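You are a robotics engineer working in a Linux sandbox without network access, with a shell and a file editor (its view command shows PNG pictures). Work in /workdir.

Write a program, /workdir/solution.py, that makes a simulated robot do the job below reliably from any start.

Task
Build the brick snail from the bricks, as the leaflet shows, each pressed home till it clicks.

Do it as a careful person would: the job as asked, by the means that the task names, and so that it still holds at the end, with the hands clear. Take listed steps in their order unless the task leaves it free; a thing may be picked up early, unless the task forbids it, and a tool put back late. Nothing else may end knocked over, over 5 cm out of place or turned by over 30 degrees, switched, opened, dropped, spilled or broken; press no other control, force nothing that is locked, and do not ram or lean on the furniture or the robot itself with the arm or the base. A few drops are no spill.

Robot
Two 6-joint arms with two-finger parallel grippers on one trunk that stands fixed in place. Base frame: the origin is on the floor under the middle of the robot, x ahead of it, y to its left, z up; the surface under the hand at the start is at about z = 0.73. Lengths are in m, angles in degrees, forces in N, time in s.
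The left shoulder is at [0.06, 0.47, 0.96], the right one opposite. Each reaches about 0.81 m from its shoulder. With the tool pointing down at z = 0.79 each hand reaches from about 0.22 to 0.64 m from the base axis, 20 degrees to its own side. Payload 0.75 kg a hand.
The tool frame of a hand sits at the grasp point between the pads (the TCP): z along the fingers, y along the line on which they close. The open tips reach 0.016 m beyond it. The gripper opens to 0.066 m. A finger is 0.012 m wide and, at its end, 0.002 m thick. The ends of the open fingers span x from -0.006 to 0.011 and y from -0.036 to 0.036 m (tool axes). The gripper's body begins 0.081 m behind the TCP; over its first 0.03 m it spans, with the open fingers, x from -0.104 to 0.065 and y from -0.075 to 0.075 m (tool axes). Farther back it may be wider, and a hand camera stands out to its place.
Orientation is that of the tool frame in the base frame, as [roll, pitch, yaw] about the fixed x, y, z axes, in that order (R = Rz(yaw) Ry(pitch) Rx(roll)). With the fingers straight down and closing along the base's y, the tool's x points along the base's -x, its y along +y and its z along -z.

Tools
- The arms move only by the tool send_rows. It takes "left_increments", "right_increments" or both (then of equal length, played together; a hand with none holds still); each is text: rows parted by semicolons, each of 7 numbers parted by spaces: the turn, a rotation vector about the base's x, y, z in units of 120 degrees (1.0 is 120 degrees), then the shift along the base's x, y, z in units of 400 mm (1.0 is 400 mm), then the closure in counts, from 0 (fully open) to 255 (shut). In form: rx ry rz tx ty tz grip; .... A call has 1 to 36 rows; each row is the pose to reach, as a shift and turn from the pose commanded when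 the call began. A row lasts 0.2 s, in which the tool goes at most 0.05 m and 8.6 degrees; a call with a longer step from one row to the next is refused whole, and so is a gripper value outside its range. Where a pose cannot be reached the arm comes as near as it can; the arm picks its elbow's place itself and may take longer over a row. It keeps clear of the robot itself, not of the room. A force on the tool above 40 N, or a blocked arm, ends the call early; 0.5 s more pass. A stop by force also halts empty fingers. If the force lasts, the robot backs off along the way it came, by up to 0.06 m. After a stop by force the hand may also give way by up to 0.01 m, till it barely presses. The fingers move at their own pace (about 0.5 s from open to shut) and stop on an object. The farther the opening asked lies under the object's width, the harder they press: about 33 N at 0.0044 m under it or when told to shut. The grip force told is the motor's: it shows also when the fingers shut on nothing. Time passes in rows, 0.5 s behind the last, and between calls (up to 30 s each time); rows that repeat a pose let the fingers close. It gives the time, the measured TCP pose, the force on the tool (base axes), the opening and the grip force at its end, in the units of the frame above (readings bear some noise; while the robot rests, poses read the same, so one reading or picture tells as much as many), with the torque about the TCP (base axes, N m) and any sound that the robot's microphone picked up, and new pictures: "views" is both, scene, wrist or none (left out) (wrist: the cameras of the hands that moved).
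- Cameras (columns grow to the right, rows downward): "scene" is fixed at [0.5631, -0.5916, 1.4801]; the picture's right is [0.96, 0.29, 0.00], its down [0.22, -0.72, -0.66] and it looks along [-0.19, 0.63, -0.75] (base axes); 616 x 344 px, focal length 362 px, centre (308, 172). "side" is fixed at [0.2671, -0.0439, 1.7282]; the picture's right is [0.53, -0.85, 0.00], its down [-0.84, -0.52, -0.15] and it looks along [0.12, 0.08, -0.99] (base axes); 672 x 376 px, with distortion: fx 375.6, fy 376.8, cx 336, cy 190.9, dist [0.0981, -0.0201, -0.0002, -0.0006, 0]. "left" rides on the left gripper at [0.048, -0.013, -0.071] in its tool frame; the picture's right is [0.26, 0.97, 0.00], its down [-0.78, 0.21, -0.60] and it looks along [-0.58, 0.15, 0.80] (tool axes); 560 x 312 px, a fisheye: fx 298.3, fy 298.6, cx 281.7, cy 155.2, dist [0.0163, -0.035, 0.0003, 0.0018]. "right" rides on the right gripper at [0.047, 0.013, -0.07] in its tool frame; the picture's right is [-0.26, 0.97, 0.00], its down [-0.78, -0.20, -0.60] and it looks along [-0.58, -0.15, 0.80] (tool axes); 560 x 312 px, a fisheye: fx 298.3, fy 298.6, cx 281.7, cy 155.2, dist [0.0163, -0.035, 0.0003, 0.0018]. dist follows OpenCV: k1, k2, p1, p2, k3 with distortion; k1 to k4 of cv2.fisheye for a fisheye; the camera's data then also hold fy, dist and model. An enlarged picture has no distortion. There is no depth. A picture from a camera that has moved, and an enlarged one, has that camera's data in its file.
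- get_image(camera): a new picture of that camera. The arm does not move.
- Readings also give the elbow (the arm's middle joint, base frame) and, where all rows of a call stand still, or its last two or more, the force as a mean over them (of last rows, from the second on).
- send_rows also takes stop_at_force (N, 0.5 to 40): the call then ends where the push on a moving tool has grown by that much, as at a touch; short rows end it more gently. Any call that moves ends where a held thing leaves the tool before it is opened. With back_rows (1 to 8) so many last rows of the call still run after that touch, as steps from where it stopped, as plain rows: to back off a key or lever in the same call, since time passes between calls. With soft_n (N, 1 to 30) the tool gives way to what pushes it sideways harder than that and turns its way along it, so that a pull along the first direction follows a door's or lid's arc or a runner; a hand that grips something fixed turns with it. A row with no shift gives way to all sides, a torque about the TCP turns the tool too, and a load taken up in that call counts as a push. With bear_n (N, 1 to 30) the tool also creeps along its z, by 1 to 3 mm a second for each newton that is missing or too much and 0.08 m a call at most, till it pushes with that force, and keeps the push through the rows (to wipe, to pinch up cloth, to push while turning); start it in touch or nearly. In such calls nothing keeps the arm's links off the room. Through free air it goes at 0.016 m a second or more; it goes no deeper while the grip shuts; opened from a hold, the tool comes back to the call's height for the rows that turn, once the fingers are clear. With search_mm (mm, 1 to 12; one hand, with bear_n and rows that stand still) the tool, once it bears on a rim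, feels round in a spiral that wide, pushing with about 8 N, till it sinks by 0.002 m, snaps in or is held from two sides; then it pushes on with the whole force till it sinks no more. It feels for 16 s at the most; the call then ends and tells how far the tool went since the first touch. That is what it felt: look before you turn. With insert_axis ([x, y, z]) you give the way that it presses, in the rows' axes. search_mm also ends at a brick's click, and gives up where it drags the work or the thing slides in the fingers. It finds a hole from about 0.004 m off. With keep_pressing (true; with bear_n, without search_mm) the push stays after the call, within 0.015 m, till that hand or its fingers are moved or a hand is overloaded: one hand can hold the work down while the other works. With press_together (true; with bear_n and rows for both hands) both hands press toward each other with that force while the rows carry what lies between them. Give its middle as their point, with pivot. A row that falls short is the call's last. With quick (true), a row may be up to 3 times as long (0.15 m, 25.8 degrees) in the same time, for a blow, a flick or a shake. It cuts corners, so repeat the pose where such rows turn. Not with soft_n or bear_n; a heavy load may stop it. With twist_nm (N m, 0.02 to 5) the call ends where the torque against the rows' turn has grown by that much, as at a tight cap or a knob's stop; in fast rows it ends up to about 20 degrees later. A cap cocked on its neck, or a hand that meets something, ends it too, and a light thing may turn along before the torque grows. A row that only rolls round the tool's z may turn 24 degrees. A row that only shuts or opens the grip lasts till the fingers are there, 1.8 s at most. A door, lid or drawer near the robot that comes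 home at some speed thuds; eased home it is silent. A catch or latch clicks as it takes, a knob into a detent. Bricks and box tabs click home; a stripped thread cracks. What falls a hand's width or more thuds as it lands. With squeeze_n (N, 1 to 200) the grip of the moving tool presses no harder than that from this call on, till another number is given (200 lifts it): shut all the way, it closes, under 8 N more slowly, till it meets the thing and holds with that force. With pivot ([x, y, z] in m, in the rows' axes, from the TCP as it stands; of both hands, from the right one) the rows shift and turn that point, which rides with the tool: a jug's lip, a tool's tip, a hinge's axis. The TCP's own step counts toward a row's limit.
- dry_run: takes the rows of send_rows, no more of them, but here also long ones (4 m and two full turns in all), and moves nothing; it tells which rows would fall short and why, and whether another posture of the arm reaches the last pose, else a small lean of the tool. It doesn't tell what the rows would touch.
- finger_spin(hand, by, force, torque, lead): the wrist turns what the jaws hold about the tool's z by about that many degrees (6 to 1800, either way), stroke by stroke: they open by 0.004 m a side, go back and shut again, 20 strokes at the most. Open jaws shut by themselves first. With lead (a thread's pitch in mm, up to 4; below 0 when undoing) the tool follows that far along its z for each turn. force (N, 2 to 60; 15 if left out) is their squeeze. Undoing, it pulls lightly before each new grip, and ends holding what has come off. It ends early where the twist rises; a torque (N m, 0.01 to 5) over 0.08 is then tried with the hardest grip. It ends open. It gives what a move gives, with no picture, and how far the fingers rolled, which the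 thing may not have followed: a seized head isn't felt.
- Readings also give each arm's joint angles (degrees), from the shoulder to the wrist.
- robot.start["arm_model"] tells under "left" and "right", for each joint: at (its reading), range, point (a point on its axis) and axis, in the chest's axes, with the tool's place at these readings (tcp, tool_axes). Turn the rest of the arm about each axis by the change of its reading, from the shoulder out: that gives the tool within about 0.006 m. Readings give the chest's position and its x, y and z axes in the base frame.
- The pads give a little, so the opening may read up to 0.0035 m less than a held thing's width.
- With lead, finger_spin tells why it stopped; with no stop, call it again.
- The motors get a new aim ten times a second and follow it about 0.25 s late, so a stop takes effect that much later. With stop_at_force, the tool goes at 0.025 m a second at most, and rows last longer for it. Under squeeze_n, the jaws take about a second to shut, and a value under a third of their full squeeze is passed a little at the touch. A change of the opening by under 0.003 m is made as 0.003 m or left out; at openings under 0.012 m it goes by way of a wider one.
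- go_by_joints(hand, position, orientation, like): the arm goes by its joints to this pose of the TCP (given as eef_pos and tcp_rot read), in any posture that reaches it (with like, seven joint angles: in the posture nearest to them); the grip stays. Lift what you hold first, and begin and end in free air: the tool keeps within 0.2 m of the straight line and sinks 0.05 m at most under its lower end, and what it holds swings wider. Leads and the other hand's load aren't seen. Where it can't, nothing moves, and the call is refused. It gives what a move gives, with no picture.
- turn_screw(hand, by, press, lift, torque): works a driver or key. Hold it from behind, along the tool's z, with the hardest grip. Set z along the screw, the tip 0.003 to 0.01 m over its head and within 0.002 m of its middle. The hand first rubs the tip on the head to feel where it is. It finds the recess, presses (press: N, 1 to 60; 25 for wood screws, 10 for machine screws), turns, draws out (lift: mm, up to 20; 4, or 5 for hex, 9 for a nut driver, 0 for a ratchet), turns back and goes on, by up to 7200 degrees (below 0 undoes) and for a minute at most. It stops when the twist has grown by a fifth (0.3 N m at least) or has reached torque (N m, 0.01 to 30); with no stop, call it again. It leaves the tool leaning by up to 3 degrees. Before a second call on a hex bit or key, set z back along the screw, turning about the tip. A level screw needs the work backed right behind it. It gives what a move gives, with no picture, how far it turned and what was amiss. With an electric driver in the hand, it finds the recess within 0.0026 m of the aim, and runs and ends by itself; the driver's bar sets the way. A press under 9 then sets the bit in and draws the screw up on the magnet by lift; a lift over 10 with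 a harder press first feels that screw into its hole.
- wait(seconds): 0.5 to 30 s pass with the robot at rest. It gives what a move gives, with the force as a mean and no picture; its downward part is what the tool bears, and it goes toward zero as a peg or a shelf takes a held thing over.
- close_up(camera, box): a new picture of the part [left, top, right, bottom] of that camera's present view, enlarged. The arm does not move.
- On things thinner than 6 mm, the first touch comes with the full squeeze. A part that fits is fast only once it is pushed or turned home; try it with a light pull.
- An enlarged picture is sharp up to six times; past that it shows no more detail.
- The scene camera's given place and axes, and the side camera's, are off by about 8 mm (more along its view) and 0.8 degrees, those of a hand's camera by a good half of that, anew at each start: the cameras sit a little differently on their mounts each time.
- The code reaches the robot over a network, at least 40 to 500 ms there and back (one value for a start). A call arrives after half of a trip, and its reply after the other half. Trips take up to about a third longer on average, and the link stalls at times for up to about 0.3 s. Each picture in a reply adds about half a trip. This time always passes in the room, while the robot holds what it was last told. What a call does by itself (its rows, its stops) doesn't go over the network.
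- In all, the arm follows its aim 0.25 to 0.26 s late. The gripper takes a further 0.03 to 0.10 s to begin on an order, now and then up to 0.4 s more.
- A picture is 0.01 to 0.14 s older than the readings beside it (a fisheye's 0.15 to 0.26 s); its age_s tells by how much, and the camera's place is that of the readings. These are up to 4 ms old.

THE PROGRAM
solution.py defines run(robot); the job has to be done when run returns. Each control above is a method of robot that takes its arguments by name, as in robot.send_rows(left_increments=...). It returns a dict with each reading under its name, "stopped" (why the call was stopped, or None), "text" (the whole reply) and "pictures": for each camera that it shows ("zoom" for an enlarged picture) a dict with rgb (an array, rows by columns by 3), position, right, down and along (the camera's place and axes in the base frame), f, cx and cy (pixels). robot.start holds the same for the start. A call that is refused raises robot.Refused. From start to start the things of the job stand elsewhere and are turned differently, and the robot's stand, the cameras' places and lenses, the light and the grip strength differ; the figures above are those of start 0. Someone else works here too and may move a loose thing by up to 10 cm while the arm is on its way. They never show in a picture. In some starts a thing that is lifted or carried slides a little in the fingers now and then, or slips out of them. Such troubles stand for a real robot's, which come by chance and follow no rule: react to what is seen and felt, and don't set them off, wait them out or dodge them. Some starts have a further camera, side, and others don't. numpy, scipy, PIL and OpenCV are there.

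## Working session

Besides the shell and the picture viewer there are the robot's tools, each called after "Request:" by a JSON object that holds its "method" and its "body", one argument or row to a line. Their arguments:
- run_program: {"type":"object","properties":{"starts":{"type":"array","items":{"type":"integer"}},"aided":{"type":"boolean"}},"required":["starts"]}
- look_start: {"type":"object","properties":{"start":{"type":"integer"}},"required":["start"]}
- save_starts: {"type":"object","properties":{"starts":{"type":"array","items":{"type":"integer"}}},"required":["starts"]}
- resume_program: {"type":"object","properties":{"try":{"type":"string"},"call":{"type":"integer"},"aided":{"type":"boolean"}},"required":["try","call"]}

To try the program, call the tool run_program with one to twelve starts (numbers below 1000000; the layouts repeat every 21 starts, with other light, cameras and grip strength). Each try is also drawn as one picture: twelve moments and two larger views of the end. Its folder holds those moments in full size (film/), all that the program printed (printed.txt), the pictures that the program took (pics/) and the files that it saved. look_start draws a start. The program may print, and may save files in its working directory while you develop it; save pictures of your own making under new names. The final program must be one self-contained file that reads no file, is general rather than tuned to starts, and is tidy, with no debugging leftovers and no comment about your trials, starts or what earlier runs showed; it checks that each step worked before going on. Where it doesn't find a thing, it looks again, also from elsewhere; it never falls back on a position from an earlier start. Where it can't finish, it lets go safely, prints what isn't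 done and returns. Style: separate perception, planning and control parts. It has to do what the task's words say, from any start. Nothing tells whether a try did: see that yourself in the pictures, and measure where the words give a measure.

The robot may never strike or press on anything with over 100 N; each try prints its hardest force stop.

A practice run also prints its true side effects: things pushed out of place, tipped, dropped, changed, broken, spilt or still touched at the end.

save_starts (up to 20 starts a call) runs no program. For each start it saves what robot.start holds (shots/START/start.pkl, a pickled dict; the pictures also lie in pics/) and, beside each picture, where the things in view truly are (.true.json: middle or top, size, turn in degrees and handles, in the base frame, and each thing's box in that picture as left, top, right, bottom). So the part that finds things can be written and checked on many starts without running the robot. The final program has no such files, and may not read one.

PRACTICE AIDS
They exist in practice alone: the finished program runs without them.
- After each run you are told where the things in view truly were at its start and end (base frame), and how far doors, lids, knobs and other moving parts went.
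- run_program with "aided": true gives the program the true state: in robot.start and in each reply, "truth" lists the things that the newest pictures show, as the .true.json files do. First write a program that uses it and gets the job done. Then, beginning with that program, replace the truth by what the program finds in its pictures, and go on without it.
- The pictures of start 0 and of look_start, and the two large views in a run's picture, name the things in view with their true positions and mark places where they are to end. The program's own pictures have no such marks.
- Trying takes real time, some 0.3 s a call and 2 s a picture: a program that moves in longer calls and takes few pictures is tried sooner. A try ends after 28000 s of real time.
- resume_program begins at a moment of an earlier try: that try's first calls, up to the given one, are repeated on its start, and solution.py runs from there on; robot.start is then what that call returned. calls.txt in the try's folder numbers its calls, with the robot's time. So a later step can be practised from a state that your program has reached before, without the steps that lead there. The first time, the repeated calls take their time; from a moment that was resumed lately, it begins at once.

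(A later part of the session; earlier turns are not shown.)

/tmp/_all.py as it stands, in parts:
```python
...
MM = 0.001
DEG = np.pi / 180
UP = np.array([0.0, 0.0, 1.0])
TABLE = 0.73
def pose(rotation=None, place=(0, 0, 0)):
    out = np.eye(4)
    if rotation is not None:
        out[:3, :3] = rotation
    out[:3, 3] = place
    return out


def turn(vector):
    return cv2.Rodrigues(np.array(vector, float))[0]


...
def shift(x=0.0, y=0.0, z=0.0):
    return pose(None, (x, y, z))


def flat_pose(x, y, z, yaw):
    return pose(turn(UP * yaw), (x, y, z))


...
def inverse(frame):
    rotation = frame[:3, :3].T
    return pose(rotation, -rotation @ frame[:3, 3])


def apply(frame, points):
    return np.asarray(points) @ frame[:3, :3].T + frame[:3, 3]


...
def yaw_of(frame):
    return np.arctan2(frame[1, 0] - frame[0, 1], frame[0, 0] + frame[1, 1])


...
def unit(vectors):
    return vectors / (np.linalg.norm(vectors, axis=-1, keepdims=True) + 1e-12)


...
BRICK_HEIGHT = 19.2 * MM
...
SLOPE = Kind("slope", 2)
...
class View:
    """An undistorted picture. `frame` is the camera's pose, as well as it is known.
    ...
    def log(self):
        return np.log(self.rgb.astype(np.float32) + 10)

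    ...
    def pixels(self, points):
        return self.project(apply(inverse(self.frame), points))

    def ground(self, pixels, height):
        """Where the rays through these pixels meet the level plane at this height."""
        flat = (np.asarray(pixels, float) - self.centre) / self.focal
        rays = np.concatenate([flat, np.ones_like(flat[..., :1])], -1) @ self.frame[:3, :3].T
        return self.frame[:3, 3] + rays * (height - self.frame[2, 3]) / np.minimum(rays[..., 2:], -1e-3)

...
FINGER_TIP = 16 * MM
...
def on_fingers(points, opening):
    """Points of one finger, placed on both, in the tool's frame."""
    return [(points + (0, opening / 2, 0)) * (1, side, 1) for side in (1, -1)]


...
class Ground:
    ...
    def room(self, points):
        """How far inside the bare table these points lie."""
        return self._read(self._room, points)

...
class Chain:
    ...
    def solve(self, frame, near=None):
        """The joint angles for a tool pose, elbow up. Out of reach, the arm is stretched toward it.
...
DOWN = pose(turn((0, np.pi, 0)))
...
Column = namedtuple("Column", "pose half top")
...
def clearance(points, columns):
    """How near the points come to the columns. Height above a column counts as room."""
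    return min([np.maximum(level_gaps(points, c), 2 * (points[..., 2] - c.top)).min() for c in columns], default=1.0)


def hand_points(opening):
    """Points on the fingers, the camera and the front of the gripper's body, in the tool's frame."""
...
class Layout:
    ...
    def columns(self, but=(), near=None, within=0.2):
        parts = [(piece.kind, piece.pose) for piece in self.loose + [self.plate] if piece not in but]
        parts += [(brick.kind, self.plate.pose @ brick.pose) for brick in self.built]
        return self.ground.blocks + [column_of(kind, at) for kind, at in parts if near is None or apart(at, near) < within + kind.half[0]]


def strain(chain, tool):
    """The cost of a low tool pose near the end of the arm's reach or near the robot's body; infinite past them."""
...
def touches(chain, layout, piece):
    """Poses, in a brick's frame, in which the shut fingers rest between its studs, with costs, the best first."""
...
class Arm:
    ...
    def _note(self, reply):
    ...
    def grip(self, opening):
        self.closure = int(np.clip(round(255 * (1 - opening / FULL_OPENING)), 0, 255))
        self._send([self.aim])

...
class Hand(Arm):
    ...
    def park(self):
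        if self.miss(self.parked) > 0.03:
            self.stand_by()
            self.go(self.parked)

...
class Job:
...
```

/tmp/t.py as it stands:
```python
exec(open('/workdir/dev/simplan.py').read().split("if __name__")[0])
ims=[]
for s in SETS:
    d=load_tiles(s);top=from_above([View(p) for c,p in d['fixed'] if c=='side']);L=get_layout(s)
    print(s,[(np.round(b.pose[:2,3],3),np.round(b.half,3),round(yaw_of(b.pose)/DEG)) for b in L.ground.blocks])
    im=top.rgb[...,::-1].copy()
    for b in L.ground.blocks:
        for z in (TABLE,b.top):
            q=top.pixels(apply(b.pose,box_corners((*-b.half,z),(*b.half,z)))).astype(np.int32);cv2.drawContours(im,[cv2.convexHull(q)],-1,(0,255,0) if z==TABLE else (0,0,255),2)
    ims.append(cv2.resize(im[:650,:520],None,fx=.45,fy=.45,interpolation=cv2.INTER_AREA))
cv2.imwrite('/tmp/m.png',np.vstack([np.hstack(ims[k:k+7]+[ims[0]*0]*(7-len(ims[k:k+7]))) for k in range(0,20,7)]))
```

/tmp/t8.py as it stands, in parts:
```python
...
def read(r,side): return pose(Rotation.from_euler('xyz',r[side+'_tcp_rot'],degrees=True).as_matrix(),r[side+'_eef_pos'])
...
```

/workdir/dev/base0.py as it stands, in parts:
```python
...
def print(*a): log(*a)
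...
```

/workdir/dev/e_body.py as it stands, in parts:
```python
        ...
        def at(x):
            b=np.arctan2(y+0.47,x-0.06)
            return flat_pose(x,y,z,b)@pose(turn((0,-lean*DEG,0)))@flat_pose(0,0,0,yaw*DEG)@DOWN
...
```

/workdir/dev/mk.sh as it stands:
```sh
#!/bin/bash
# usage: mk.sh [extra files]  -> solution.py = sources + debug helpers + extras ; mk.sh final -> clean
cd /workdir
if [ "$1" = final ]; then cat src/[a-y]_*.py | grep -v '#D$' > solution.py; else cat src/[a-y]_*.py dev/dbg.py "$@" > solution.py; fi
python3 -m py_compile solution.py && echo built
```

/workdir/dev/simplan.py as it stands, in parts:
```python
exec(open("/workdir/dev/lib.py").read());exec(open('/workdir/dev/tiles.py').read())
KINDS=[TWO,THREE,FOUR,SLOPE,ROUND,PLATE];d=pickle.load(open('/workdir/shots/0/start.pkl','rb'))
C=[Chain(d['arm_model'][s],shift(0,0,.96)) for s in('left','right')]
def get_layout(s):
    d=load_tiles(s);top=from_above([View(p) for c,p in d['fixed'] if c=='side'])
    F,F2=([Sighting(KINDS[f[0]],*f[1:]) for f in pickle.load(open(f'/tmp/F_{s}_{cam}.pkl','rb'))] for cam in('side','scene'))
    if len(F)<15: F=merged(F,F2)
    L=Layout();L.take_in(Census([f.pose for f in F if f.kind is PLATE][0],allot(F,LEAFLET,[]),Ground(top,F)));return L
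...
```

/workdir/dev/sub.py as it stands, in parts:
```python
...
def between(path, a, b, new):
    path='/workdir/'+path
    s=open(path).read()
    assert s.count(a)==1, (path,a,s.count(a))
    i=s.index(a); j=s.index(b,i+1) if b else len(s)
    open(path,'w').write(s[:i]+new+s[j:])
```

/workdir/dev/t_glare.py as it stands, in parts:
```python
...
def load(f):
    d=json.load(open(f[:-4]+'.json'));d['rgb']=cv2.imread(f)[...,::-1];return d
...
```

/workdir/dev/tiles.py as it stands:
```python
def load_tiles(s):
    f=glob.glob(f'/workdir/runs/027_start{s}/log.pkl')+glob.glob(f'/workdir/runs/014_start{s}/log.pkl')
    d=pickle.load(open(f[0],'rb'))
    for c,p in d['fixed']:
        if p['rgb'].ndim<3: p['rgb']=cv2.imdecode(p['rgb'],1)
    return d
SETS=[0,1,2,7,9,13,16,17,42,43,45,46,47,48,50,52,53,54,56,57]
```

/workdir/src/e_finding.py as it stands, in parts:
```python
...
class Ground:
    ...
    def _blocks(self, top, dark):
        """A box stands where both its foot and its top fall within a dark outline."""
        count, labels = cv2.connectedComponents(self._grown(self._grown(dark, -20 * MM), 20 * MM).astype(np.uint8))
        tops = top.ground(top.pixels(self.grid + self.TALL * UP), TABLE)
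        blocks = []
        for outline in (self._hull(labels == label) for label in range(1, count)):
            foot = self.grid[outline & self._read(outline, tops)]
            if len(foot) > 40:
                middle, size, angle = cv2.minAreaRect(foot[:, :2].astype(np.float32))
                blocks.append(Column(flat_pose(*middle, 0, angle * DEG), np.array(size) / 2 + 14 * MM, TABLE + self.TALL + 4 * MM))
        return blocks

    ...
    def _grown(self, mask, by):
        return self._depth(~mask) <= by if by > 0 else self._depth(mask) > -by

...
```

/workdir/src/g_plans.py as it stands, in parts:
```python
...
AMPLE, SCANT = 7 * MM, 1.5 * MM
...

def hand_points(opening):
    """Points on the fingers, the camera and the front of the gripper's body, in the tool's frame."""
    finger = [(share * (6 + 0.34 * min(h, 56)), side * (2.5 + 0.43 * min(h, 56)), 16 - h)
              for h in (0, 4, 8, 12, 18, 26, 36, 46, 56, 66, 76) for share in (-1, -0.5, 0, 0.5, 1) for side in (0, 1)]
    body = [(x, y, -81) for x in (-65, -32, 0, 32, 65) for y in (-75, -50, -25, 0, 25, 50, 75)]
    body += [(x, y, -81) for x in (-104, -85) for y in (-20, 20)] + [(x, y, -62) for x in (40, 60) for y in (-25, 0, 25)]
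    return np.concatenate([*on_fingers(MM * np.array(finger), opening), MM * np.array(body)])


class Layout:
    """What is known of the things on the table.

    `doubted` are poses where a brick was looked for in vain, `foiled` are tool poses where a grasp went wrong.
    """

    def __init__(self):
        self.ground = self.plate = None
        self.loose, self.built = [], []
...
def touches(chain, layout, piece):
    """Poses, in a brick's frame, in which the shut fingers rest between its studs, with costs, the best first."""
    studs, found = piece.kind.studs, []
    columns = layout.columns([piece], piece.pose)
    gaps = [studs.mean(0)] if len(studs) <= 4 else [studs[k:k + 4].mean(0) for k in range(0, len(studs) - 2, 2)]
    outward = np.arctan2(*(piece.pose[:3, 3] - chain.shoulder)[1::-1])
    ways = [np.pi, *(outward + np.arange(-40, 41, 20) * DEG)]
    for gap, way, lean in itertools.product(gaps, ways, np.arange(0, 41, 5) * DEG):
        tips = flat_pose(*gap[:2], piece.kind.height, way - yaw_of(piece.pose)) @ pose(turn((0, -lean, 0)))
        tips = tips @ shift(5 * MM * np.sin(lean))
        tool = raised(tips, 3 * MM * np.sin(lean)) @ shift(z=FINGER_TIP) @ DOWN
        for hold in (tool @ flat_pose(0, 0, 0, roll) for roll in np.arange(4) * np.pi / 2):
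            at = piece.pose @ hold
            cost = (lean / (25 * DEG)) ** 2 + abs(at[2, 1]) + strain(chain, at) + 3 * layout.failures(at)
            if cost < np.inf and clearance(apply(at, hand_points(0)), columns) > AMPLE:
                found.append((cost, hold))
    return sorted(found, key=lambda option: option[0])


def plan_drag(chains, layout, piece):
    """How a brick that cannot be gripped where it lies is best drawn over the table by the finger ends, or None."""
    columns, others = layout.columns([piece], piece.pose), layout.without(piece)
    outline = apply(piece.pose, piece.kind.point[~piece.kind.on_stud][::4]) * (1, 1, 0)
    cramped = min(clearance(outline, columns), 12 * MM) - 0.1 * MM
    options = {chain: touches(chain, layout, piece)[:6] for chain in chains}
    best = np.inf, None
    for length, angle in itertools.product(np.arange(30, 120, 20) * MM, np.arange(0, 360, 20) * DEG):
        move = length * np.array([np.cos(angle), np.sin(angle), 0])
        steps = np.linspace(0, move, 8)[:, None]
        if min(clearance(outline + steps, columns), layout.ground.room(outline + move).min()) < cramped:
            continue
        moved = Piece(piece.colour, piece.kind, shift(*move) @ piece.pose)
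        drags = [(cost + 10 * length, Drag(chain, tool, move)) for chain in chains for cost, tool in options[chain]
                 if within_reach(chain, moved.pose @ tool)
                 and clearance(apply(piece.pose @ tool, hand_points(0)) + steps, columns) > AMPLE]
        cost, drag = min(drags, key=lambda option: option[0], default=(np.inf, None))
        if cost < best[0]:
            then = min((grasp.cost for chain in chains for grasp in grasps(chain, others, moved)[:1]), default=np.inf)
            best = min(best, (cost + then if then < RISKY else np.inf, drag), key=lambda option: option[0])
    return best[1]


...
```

View /tmp/m.png

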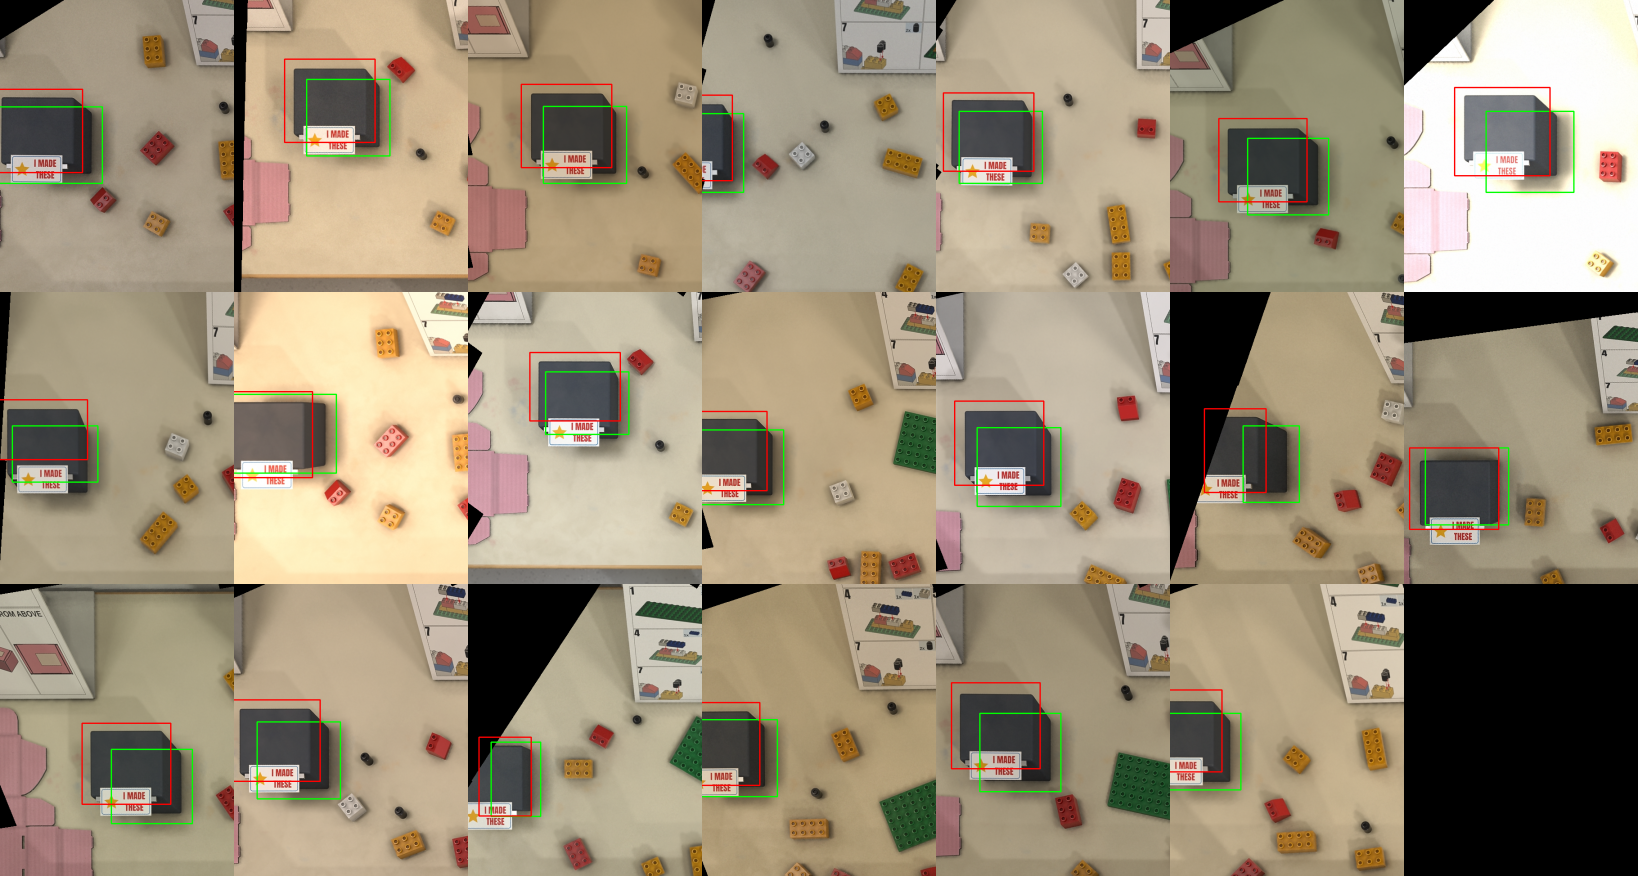

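```bash
cd /workdir && cat > /tmp/ed.py <<'E'
from dev.sub import *
f='src/e_finding.py'
sub(f,"self._grown(self._grown(dark, -20 * MM), 20 * MM).astype","self._grown(self._grown(dark, -10 * MM), 10 * MM).astype")
sub(f,'''            if len(foot) > 40:
                middle, size, angle = cv2.minAreaRect(foot[:, :2].astype(np.float32))
                blocks.append(Column(flat_pose(*middle, 0, angle * DEG), np.array(size) / 2 + 14 * MM, TABLE + self.TALL + 4 * MM))''',
'''            middle, size, angle = cv2.minAreaRect(foot[:, :2].astype(np.float32))
            if min(size) > 40 * MM:
                blocks.append(Column(flat_pose(*middle, 0, angle * DEG), np.array(size) / 2 + 10 * MM, TABLE + self.TALL + 4 * MM))''')
E
python3 -c "exec(open('/tmp/ed.py').read())" && python3 /tmp/t.py | sed 's/array//g' && (python3 dev/simplan.py 0 1 2 7 9 13 16 17 42 43 > /tmp/a.txt & python3 dev/simplan.py 45 46 47 48 50 52 53 54 56 57 > /tmp/b.txt; wait; cat /tmp/a.txt /tmp/b.txt)
```

```text
0 [(([0.54 , 0.442]), ([0.094, 0.066]), 90)]
1 [(([0.588, 0.326]), ([0.07 , 0.066]), 90), (([ 0.766, -0.089]), ([0.046, 0.04 ]), 83), (([ 0.768, -0.21 ]), ([0.066, 0.038]), 90)]
2 [(([0.54 , 0.322]), ([0.07 , 0.066]), 90)]
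7 [(([0.528, 0.496]), ([0.04 , 0.066]), 90)]
9 [(([0.534, 0.414]), ([0.064, 0.07 ]), 0)]
13 [(([0.486, 0.32 ]), ([0.068, 0.064]), 90)]
16 [(([0.53 , 0.306]), ([0.074, 0.068]), 90)]
17 [(([0.492, 0.432]), ([0.066, 0.072]), 0)]
42 [(([0.548, 0.444]), ([0.092, 0.066]), 90)]
43 [(([0.588, 0.318]), ([0.07 , 0.066]), 90), (([ 0.766, -0.216]), ([0.064, 0.04 ]), 90), (([ 0.75 , -0.081]), ([0.045, 0.042]), 31)]
45 [(([0.486, 0.462]), ([0.064, 0.074]), 0)]
46 [(([0.488, 0.38 ]), ([0.072, 0.066]), 90)]
47 [(([0.494, 0.352]), ([0.048, 0.064]), 90)]
48 [(([0.454, 0.418]), ([0.07 , 0.068]), 90)]
50 [(([0.44, 0.26]), ([0.062, 0.068]), 0)]
52 [(([0.484, 0.412]), ([0.072, 0.066]), 90)]
53 [(([0.45 , 0.446]), ([0.042, 0.064]), 90)]
54 [(([0.49 , 0.468]), ([0.068, 0.064]), 90)]
56 [(([0.5 , 0.38]), ([0.068, 0.066]), 90)]
57 [(([0.5  , 0.472]), ([0.064, 0.066]), 90)]
0 0 R [-75. -45.  15.] R0.1@0 plate274 . L0.5@14 . . L0.4@14 . . L0.4@14 . DRAGR[-69. -58.]@25 . . L0.0@0 . . L0.2@4 . L2.4@35 . L0.9@19 . L0.2@10 . 10s
1 1 R [ -30. -150.    0.] R0.2@0 R0.4@4 plate224 . DRAGR[-103.  -38.]@40 R0.8@14 . R2.8@30 . L0.1@4 . . L0.1@4 . . . . R0.4@14 . FAIL-red 2x2 slope[0, 0] NONE . L0.3@10 . L0.1@4 . 15s
2 2 R [-30. -30.   0.] R0.1@0 plate522 . L1.2@25 . . . . L0.1@0 . . . . L1.3@25 . L0.1@4 . (1.7) L0.1@0 . R0.5@10 . 8s
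7 7 L [-60.  45.  15.] L0.2@0 plate308 . WAY L0.1@0 R1.1@25 . L0.8@19 . . R2.1@30 . L0.6@14 . R1.6@29 . . . R1.6@29 . L2.0@29 . . . L1.5@25 . 20s
9 9 L [-90.  75.   0.] L0.0@0 plate252 . R0.4@10 . . R0.0@0 . R0.1@0 . . R0.0@0 . . R0.1@0 . R0.1@0 . L0.4@10 . (3.1) . . 9s
13 13 R [0. 0. 0.] . . . L2.3@35 . . L0.1@4 . . . . . L0.0@0 . L0.2@10 . L0.2@10 . L0.0@0 . 9s
16 16 R [-105. -105.  -15.] R0.2@0 plate160 . L2.1@30 . . L0.1@0 . . L0.0@0 . . . . R0.9@19 . (1.7) . L0.3@10 . L0.1@4 . 8s
17 17 R [-30. -30.   0.] plate465 . L0.2@10 . L1.4@25 . L0.2@10 . . L0.2@10 . . . . L0.1@4 . L0.2@0 . (2.5) L0.0@4 . L0.2@10 . 12s
42 0 R [-60. -60.  15.] R0.1@0 plate270 R3.0@10 . L0.5@14 . . L0.4@14 . . L0.4@14 . DRAGR[-55. -95.]@30 . . L0.1@0 . . L0.0@0 . L2.5@35 . L1.0@19 . L0.2@10 . 12s
43 1 R [ -30. -135.    0.] R0.2@0 R0.4@4 plate230 . DRAGR[-103.  -38.]@40 R0.7@14 . R2.5@30 . L0.2@4 . . L0.1@4 . . . . R0.4@14 . FAIL-red 2x2 slope[0, 0] NONE . L0.4@14 . L0.0@4 . 14s
45 3 L [-75.  45.   0.] L0.1@0 plate281 . (1.8) R0.1@0 . . R0.2@0 . L0.4@10 . R0.1@0 . . . R0.0@0 . R0.1@0 . . . . 13s
46 4 L [15. 30.  0.] plate551 . R2.1@34 . R0.2@4 . . R0.0@0 . . R2.1@34 . L1.4@25 . . R0.0@0 . L0.5@14 . L1.2@25 . R0.0@0 . R0.0@0 . 16s
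47 5 R [-15. -30.  30.] L0.0@0 plate456 (3.1) L0.5@14 . . L0.4@14 . . L0.0@0 . . . . L0.7@19 . L0.1@0 . L0.0@0 . L0.2@10 . L0.0@0 . 13s
48 6 R [-15. -15.   0.] plate549 . L0.5@14 . . L0.3@10 . . L0.1@0 . R1.1@10 . . . L0.2@4 . L0.1@4 . L0.1@0 . . L0.0@0 . 10s
50 8 R [0. 0. 0.] . . (1.7) L0.1@4 . . R0.9@14 . . . . R1.5@25 . L2.9@10 . L1.7@30 . . L0.5@14 . 8s
52 10 R [0. 0. 0.] . R3.6@40 . . L0.1@0 . . R1.9@30 . . . (2.5) L0.1@0 . L0.2@0 . L0.1@0 . L0.1@0 . L0.0@0 . 10s
53 11 L [-45.  30.   0.] plate304 . R1.1@25 . R0.2@4 . . R1.3@25 . . R1.2@25 . . . R0.1@0 . R0.6@14 . . . . 6s
54 12 L [0. 0. 0.] . R0.1@0 . R0.2@0 . . R0.8@19 . . R0.3@0 . R0.1@0 . . L1.2@19 . R0.2@0 . . . . 8s
56 14 L [0. 0. 0.] . R0.1@4 . R0.1@4 . . R0.1@4 . . R0.1@4 . . L0.9@19 . R0.0@0 . DRAGR[ -19. -108.]@25 R0.3@10 . R0.5@14 . L0.4@14 . L2.5@35 . 15s
57 15 L [-60.  45. -45.] plate280 . . R0.2@0 . . R0.4@14 . . L0.9@19 . L0.7@19 . . R0.2@10 . R0.1@0 . . . . 7s
```

```bash
cd /workdir && cat > /tmp/t2.py <<'E'
exec(open('/workdir/dev/simplan.py').read().split("if __name__")[0])
L=get_layout(1);p=max((p for p in L.loose if p.kind is SLOPE),key=lambda p:p.pose[1,3]);print(p.pose[:3,3],yaw_of(p.pose)/DEG)
T=touches(C[0],L,p);print(len(T))
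for c,h in T[:10]: at=p.pose@h;print('%.2f'%c,at[:3,2],at[:3,0],clearance(apply(at,hand_points(0)),L.columns([p])))
outline = apply(p.pose, p.kind.point[~p.kind.on_stud][::4]) * (1, 1, 0)
print(clearance(outline,L.columns([p])),L.ground.room(outline).min())
for way in np.arange(-20,61,10):
  for lean in (20,25,30,35,40):
    tips=flat_pose(*p.pose[:2,3],TABLE+BRICK_HEIGHT,way*DEG)@pose(turn((0,-lean*DEG,0)))@shift(z=FINGER_TIP)@DOWN
    print(way,lean,['%.1f/%.0f'%(strain(C[0],tips@flat_pose(0,0,0,r*np.pi/2)),clearance(apply(tips@flat_pose(0,0,0,r*np.pi/2),hand_points(0)),L.columns([p]))/MM) for r in range(4)])
E
python3 /tmp/t2.py
```

```text
[0.674 0.23  0.73 ] -43.70928526415819
0
0.01685456738070892 0.0255876
-20 20 ['1.3/-20', '1.5/-14', 'inf/-14', '1.5/-14']
-20 25 ['0.2/-27', '0.4/-15', 'inf/-32', '0.4/-15']
-20 30 ['0.0/-28', '0.2/-33', 'inf/-34', '0.2/-33']
-20 35 ['0.0/-41', '0.2/-53', 'inf/-41', '0.2/-53']
-20 40 ['inf/-59', 'inf/-61', 'inf/-59', 'inf/-61']
-10 20 ['1.6/-13', '1.7/-7', 'inf/-14', '1.8/-7']
-10 25 ['0.3/-14', '0.4/-13', 'inf/-17', '0.5/-13']
-10 30 ['0.1/-23', '0.2/-33', '0.4/-23', '0.3/-33']
-10 35 ['0.1/-41', '0.1/-48', '0.3/-41', '0.3/-48']
-10 40 ['0.1/-54', '0.1/-45', '0.3/-54', '0.3/-45']
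0 20 ['inf/-0', 'inf/1', 'inf/-0', 'inf/1']
0 25 ['0.5/-5', '0.5/-13', '0.7/-5', '0.7/-13']
0 30 ['0.2/-23', '0.2/-33', '0.4/-23', '0.3/-33']
0 35 ['0.1/-41', '0.1/-35', '0.3/-41', '0.3/-35']
0 40 ['0.1/-40', '0.1/-39', '0.3/-40', '0.3/-39']
10 20 ['inf/3', 'inf/4', 'inf/3', 'inf/5']
10 25 ['1.3/-5', '1.3/-13', '1.5/-5', '1.5/-13']
10 30 ['0.4/-23', '0.3/-18', '0.5/-23', '0.6/-18']
10 35 ['0.2/-29', '0.1/-22', '0.3/-29', '0.4/-21']
10 40 ['0.2/-28', '0.0/-21', '0.2/-28', '0.4/-20']
20 20 ['inf/5', 'inf/4', 'inf/5', 'inf/5']
20 25 ['inf/-5', 'inf/-5', 'inf/-5', 'inf/2']
20 30 ['1.6/-8', '1.5/-9', '1.7/-8', '1.8/-3']
20 35 ['0.6/-7', '0.5/-8', '0.7/-7', '0.8/-2']
20 40 ['0.3/-15', '0.2/-7', '0.4/-15', 'inf/-7']
30 20 ['inf/7', 'inf/4', 'inf/7', 'inf/12']
30 25 ['inf/7', 'inf/2', 'inf/7', 'inf/9']
30 30 ['inf/6', 'inf/5', 'inf/6', 'inf/8']
30 35 ['inf/2', 'inf/2', 'inf/2', 'inf/8']
30 40 ['3.3/5', '3.1/-1', '3.3/5', 'inf/-3']
40 20 ['inf/7', 'inf/9', 'inf/7', 'inf/9']
40 25 ['inf/7', 'inf/8', 'inf/7', 'inf/8']
40 30 ['inf/10', 'inf/9', 'inf/10', 'inf/10']
40 35 ['inf/13', 'inf/9', 'inf/13', 'inf/10']
40 40 ['inf/17', 'inf/12', 'inf/17', 'inf/-3']
50 20 ['inf/6', 'inf/7', 'inf/6', 'inf/7']
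50 25 ['inf/10', 'inf/10', 'inf/10', 'inf/10']
50 30 ['inf/14', 'inf/14', 'inf/14', 'inf/14']
50 35 ['inf/18', 'inf/18', 'inf/18', 'inf/15']
50 40 ['inf/22', 'inf/22', 'inf/22', 'inf/19']
60 20 ['inf/9', 'inf/9', 'inf/9', 'inf/9']
60 25 ['inf/14', 'inf/13', 'inf/14', 'inf/13']
60 30 ['inf/18', 'inf/18', 'inf/18', 'inf/18']
60 35 ['inf/22', 'inf/22', 'inf/22', 'inf/22']
60 40 ['inf/25', 'inf/25', 'inf/25', 'inf/25']
```

```bash
cd /workdir && cat > dev/e_shape.py <<'E'


def run(robot):
    job=Job(robot);hand=job.hands[0];chain=hand.chain
    job.hands[1].park()
    cam=View(robot.start['pictures']['scene']);eye=cam.frame[:3,3]
    tcp=np.array([0.45,-0.08,0.9]);out=[]
    for lean,roll in ((0,0),(0,90),(0,-90),(0,45),(-50,0),(-50,90)):
        ray=unit(tcp+[0,0.07,0.07]-eye);z=unit(-UP-ray*(-UP@ray));x=np.cross(ray,z)
        frame=pose(np.array([x,ray,z]).T,tcp)@pose(turn((lean*DEG,0,0)))@flat_pose(0,0,0,roll*DEG)
        try: r=robot.go_by_joints(hand='left',position=tcp.tolist(),orientation=Rotation.from_matrix(frame[:3,:3]).as_euler('xyz',degrees=True).tolist())
        except robot.Refused as e: log(lean,roll,e);continue
        hand._note(r);hand.aim=chain.solve(frame);hand.grip(0.0476)
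        c=cam.pixels(apply(hand.tool,(0,0,-0.08)));box=[round(c[0]-80),round(c[1]-70),round(c[0]+80),round(c[1]+70)]
        v=View(robot.close_up(camera='scene',box=box)['pictures']['zoom'])
        out.append((lean,roll,hand.tool,v.rgb,v.frame,v.focal,v.centre))
    pickle.dump(out,open('shape.pkl','wb'))
E
dev/mk.sh dev/e_shape.py
```

```text
built
```

Request:
{"method": "run_program", "body": {
  "starts": [0],
  "aided": true
}}

```text
start 0: the program ran to its end; ended at 26 s after 17 calls; force stops 0; side effects: none; picture: runs/032_start0/film.png
truly, at the start (base frame, m): green base plate middle [0.526, -0.086, 0.735], turned -90.0 degrees; yellow two-by-two sloped brick middle [0.374, -0.221, 0.742], turned 52.0 degrees; yellow two-by-four brick middle [0.514, 0.12, 0.742], turned 5.0 degrees; yellow two-by-four brick middle [0.453, -0.264, 0.742], turned 176.0 degrees; red two-by-three brick middle [0.534, 0.247, 0.742], turned 137.0 degrees; white two-by-three brick middle [0.438, -0.324, 0.742], turned -167.0 degrees; yellow two-by-two brick middle [0.401, 0.247, 0.742], turned -29.0 degrees; white two-by-two brick middle [0.35, -0.019, 0.742], turned 149.0 degrees; blue two-by-four brick middle [0.63, -0.118, 0.742], turned 132.0 degrees; red two-by-two sloped brick middle [0.42, 0.108, 0.742], turned -55.0 degrees; white two-by-two brick middle [0.401, -0.11, 0.742], turned -165.0 degrees; red two-by-two sloped brick middle [0.444, 0.343, 0.742], turned 46.0 degrees; yellow two-by-three brick middle [0.704, 0.254, 0.742], turned 5.0 degrees; black round brick middle [0.606, 0.13, 0.742], turned 20.0 degrees; black round brick middle [0.478, 0.046, 0.742], turned 173.0 degrees; sticker middle [0.481, 0.425, 0.805], turned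 -90.0 degrees
truly, at the end (base frame, m): green base plate middle [0.526, -0.086, 0.735], turned -90.0 degrees; yellow two-by-two sloped brick middle [0.374, -0.221, 0.742], turned 52.0 degrees; yellow two-by-four brick middle [0.514, 0.12, 0.742], turned 5.0 degrees; yellow two-by-four brick middle [0.453, -0.264, 0.742], turned 176.0 degrees; red two-by-three brick middle [0.534, 0.247, 0.742], turned 137.0 degrees; white two-by-three brick middle [0.438, -0.324, 0.742], turned -167.0 degrees; yellow two-by-two brick middle [0.401, 0.247, 0.742], turned -29.0 degrees; white two-by-two brick middle [0.35, -0.019, 0.742], turned 149.0 degrees; blue two-by-four brick middle [0.63, -0.118, 0.742], turned 132.0 degrees; red two-by-two sloped brick middle [0.42, 0.108, 0.742], turned -55.0 degrees; white two-by-two brick middle [0.401, -0.11, 0.742], turned -165.0 degrees; red two-by-two sloped brick middle [0.444, 0.343, 0.742], turned 46.0 degrees; yellow two-by-three brick middle [0.704, 0.254, 0.742], turned 5.0 degrees; black round brick middle [0.606, 0.13, 0.742], turned 20.0 degrees; black round brick middle [0.478, 0.046, 0.742], turned 173.0 degrees; brick snail leaflet middle [0.779, -0.03, 0.863], turned -90.0 degrees
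```

```bash
cd /workdir && cat runs/032_start0/log.txt | cut -c1-200; cat > /tmp/t3.py <<'E'
exec(open('/workdir/dev/lib.py').read())
D=pickle.load(open('runs/032_start0/shape.pkl','rb'));ims=[]
for lean,roll,tool,rgb,frame,f,c in D:
    im=((rgb[...,::-1]/255.)**0.55*255).astype(np.uint8).copy()
    P=lambda p:(lambda q:q[...,:2]/q[...,2:]*f+c)(apply(inverse(frame)@tool,p))
    for p in P(hand_points(0.0476)): cv2.circle(im,tuple(np.rint(p).astype(int)),2,(0,255,255),-1)
    for ax,col in ((0,(0,0,255)),(1,(0,255,0))):
        for z in (-.081,-.11,-.14):
            for k in range(-10,11,2):
                v=np.array([0,0,z]);v[ax]=k*.01;cv2.circle(im,tuple(np.rint(P(v)).astype(int)),3 if k>0 else 2,col,-1)
    cv2.putText(im,'%d %d'%(lean,roll),(5,20),0,.7,(255,255,255),2);ims.append(cv2.resize(im,(600,600)))
ims+=[ims[0]*0]*(6-len(ims))
cv2.imwrite('/tmp/m.png',np.vstack([np.hstack(ims[:3]),np.hstack(ims[3:])]))
E
python3 /tmp/t3.py
```

```text
      confirm False [-0.387 -0.935 -0.656  0.304  0.154 -0.324]
      go [  -2.2    0.0   -2.0 | -0.2  -0.0   0.1] t 4 w 0.066 [1.5, 0.8, -1.8] sync [0.132 0.353 0.47 ]
      go [  -1.7    5.0    0.7 |  0.0  -0.1   0.1] t 8 w 0.066 [-0.89, 2.93, -1.17] sync [-0.725  0.055 -0.828]
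-50 0 it found no way there; nothing moved
-50 90 it found no way there; nothing moved
```

View /tmp/m.png

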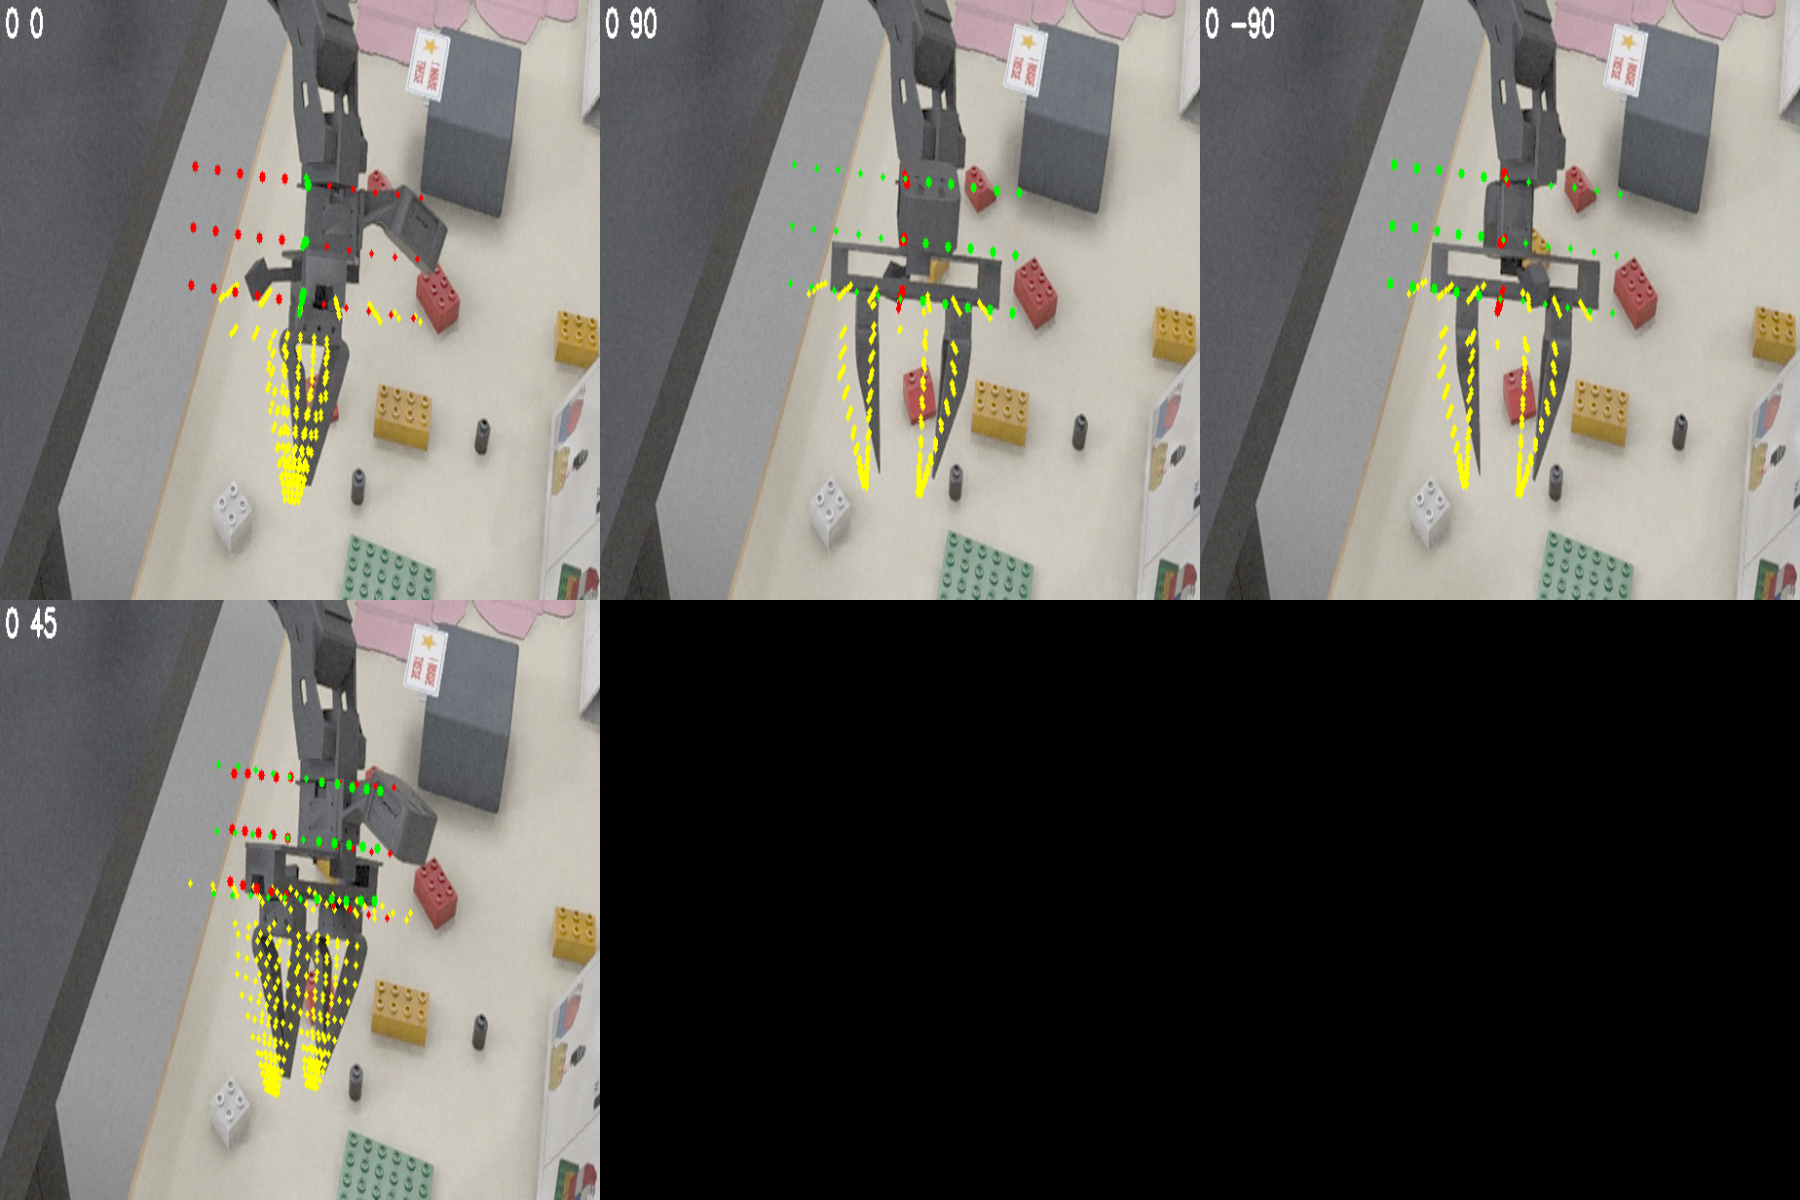

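```bash
cd /workdir && cat > /tmp/ed.py <<'E'
from dev.sub import *
f='src/g_plans.py'
between(f,'def hand_points(opening):','class Layout:','''def hand_points(opening):
    """Points on the fingers, their rail, the camera and the housing opposite it, in the tool's frame."""
    finger = [(share * (6 + 0.34 * min(h, 56)), side * (2.5 + 0.43 * min(h, 56)), 16 - h)
              for h in (0, 4, 8, 12, 18, 26, 36, 46, 56, 66, 76, 86) for share in (-1, -0.5, 0, 0.5, 1) for side in (0, 1)]
    rail = [(x, y, z) for x, z in ((-38, -99), (-28, -81), (-7, -81), (14, -81), (28, -99)) for y in range(-75, 76, 15)]
    camera = [(x, y, z) for x, z in ((30, -80), (45, -69), (55, -69), (65, -78)) for y in (-24, -8, 8, 24)]
    housing = [(x, y, z) for x, z in ((-60, -114), (-82, -104), (-104, -96), (-114, -114)) for y in (-22, 0, 22)]
    return np.concatenate([*on_fingers(MM * np.array(finger), opening), MM * np.array(rail + camera + housing)])


''')
sub(f,"ways = [np.pi, *(outward + np.arange(-40, 41, 20) * DEG)]","ways = [np.pi, *(outward + np.arange(-45, 46, 15) * DEG)]")
sub(f,"clearance(apply(at, hand_points(0)), columns) > AMPLE","clearance(apply(at, hand_points(0)), columns) > SCANT")
sub(f,"+ steps, columns) > AMPLE]","+ steps, columns) > SCANT]")
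E
python3 -c "exec(open('/tmp/ed.py').read())" && python3 /tmp/t2.py | head -48
```

```text
[0.674 0.23  0.73 ] -43.70928526415819
7
2.50 [ 0.526  0.23  -0.819] [-0.751 -0.328 -0.574] 0.0016010947943054799
2.58 [ 0.526  0.23  -0.819] [0.751 0.328 0.574] 0.0016010947943054799
2.71 [ 0.458  0.2   -0.866] [-0.793 -0.347 -0.5  ] 0.001934845223857229
2.82 [ 0.458  0.2   -0.866] [0.793 0.347 0.5  ] 0.001934845223857229
2.87 [ 0.589  0.258 -0.766] [-0.702 -0.307 -0.643] 0.0021030332940496638
3.12 [ 0.458  0.2   -0.866] [-0.401  0.916 -0.   ] 0.0031243186433547177
3.41 [ 0.458  0.2   -0.866] [ 0.401 -0.916  0.   ] 0.0034748452238571037
0.01685456738070892 0.0255876
-20 20 ['1.3/-14', '1.5/-14', 'inf/-14', '1.5/-14']
-20 25 ['0.2/-18', '0.4/-15', 'inf/-16', '0.4/-15']
-20 30 ['0.0/-28', '0.2/-26', 'inf/-22', '0.2/-33']
-20 35 ['0.0/-33', '0.2/-27', 'inf/-23', '0.2/-40']
-20 40 ['inf/-34', 'inf/-38', 'inf/-28', 'inf/-41']
-10 20 ['1.6/-8', '1.7/-7', 'inf/-8', '1.8/-7']
-10 25 ['0.3/-12', '0.4/-8', 'inf/-10', '0.5/-13']
-10 30 ['0.1/-15', '0.2/-9', '0.4/-12', '0.3/-21']
-10 35 ['0.1/-16', '0.1/-23', '0.3/-19', '0.3/-23']
-10 40 ['0.1/-17', '0.1/-26', '0.3/-18', '0.3/-29']
0 20 ['inf/-0', 'inf/1', 'inf/-0', 'inf/1']
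0 25 ['0.5/-0', '0.5/1', '0.7/-0', '0.7/-2']
0 30 ['0.2/-0', '0.2/-2', '0.4/-0', '0.3/-2']
0 35 ['0.1/-0', '0.1/-14', '0.3/-0', '0.3/-12']
0 40 ['0.1/-0', '0.1/-26', '0.3/-13', '0.3/-12']
10 20 ['inf/3', 'inf/5', 'inf/3', 'inf/5']
10 25 ['1.3/4', '1.3/6', '1.5/4', '1.5/6']
10 30 ['0.4/3', '0.3/-2', '0.5/3', '0.6/6']
10 35 ['0.2/4', '0.1/-14', '0.3/1', '0.4/6']
10 40 ['0.2/3', '0.0/-15', '0.2/-13', '0.4/4']
20 20 ['inf/5', 'inf/9', 'inf/5', 'inf/9']
20 25 ['inf/5', 'inf/8', 'inf/5', 'inf/11']
20 30 ['1.6/6', '1.5/-2', '1.7/6', '1.8/8']
20 35 ['0.6/5', '0.5/-2', '0.7/1', '0.8/6']
20 40 ['0.3/5', '0.2/-8', '0.4/-13', 'inf/8']
30 20 ['inf/7', 'inf/12', 'inf/7', 'inf/12']
30 25 ['inf/7', 'inf/8', 'inf/7', 'inf/9']
30 30 ['inf/6', 'inf/8', 'inf/6', 'inf/8']
30 35 ['inf/9', 'inf/6', 'inf/1', 'inf/10']
30 40 ['3.3/5', '3.1/8', '3.3/3', 'inf/12']
40 20 ['inf/7', 'inf/9', 'inf/7', 'inf/9']
40 25 ['inf/7', 'inf/8', 'inf/7', 'inf/8']
40 30 ['inf/10', 'inf/10', 'inf/10', 'inf/10']
40 35 ['inf/13', 'inf/14', 'inf/13', 'inf/14']
40 40 ['inf/16', 'inf/15', 'inf/14', 'inf/17']
50 20 ['inf/6', 'inf/7', 'inf/6', 'inf/7']
50 25 ['inf/10', 'inf/10', 'inf/10', 'inf/10']
50 30 ['inf/14', 'inf/14', 'inf/14', 'inf/14']
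```

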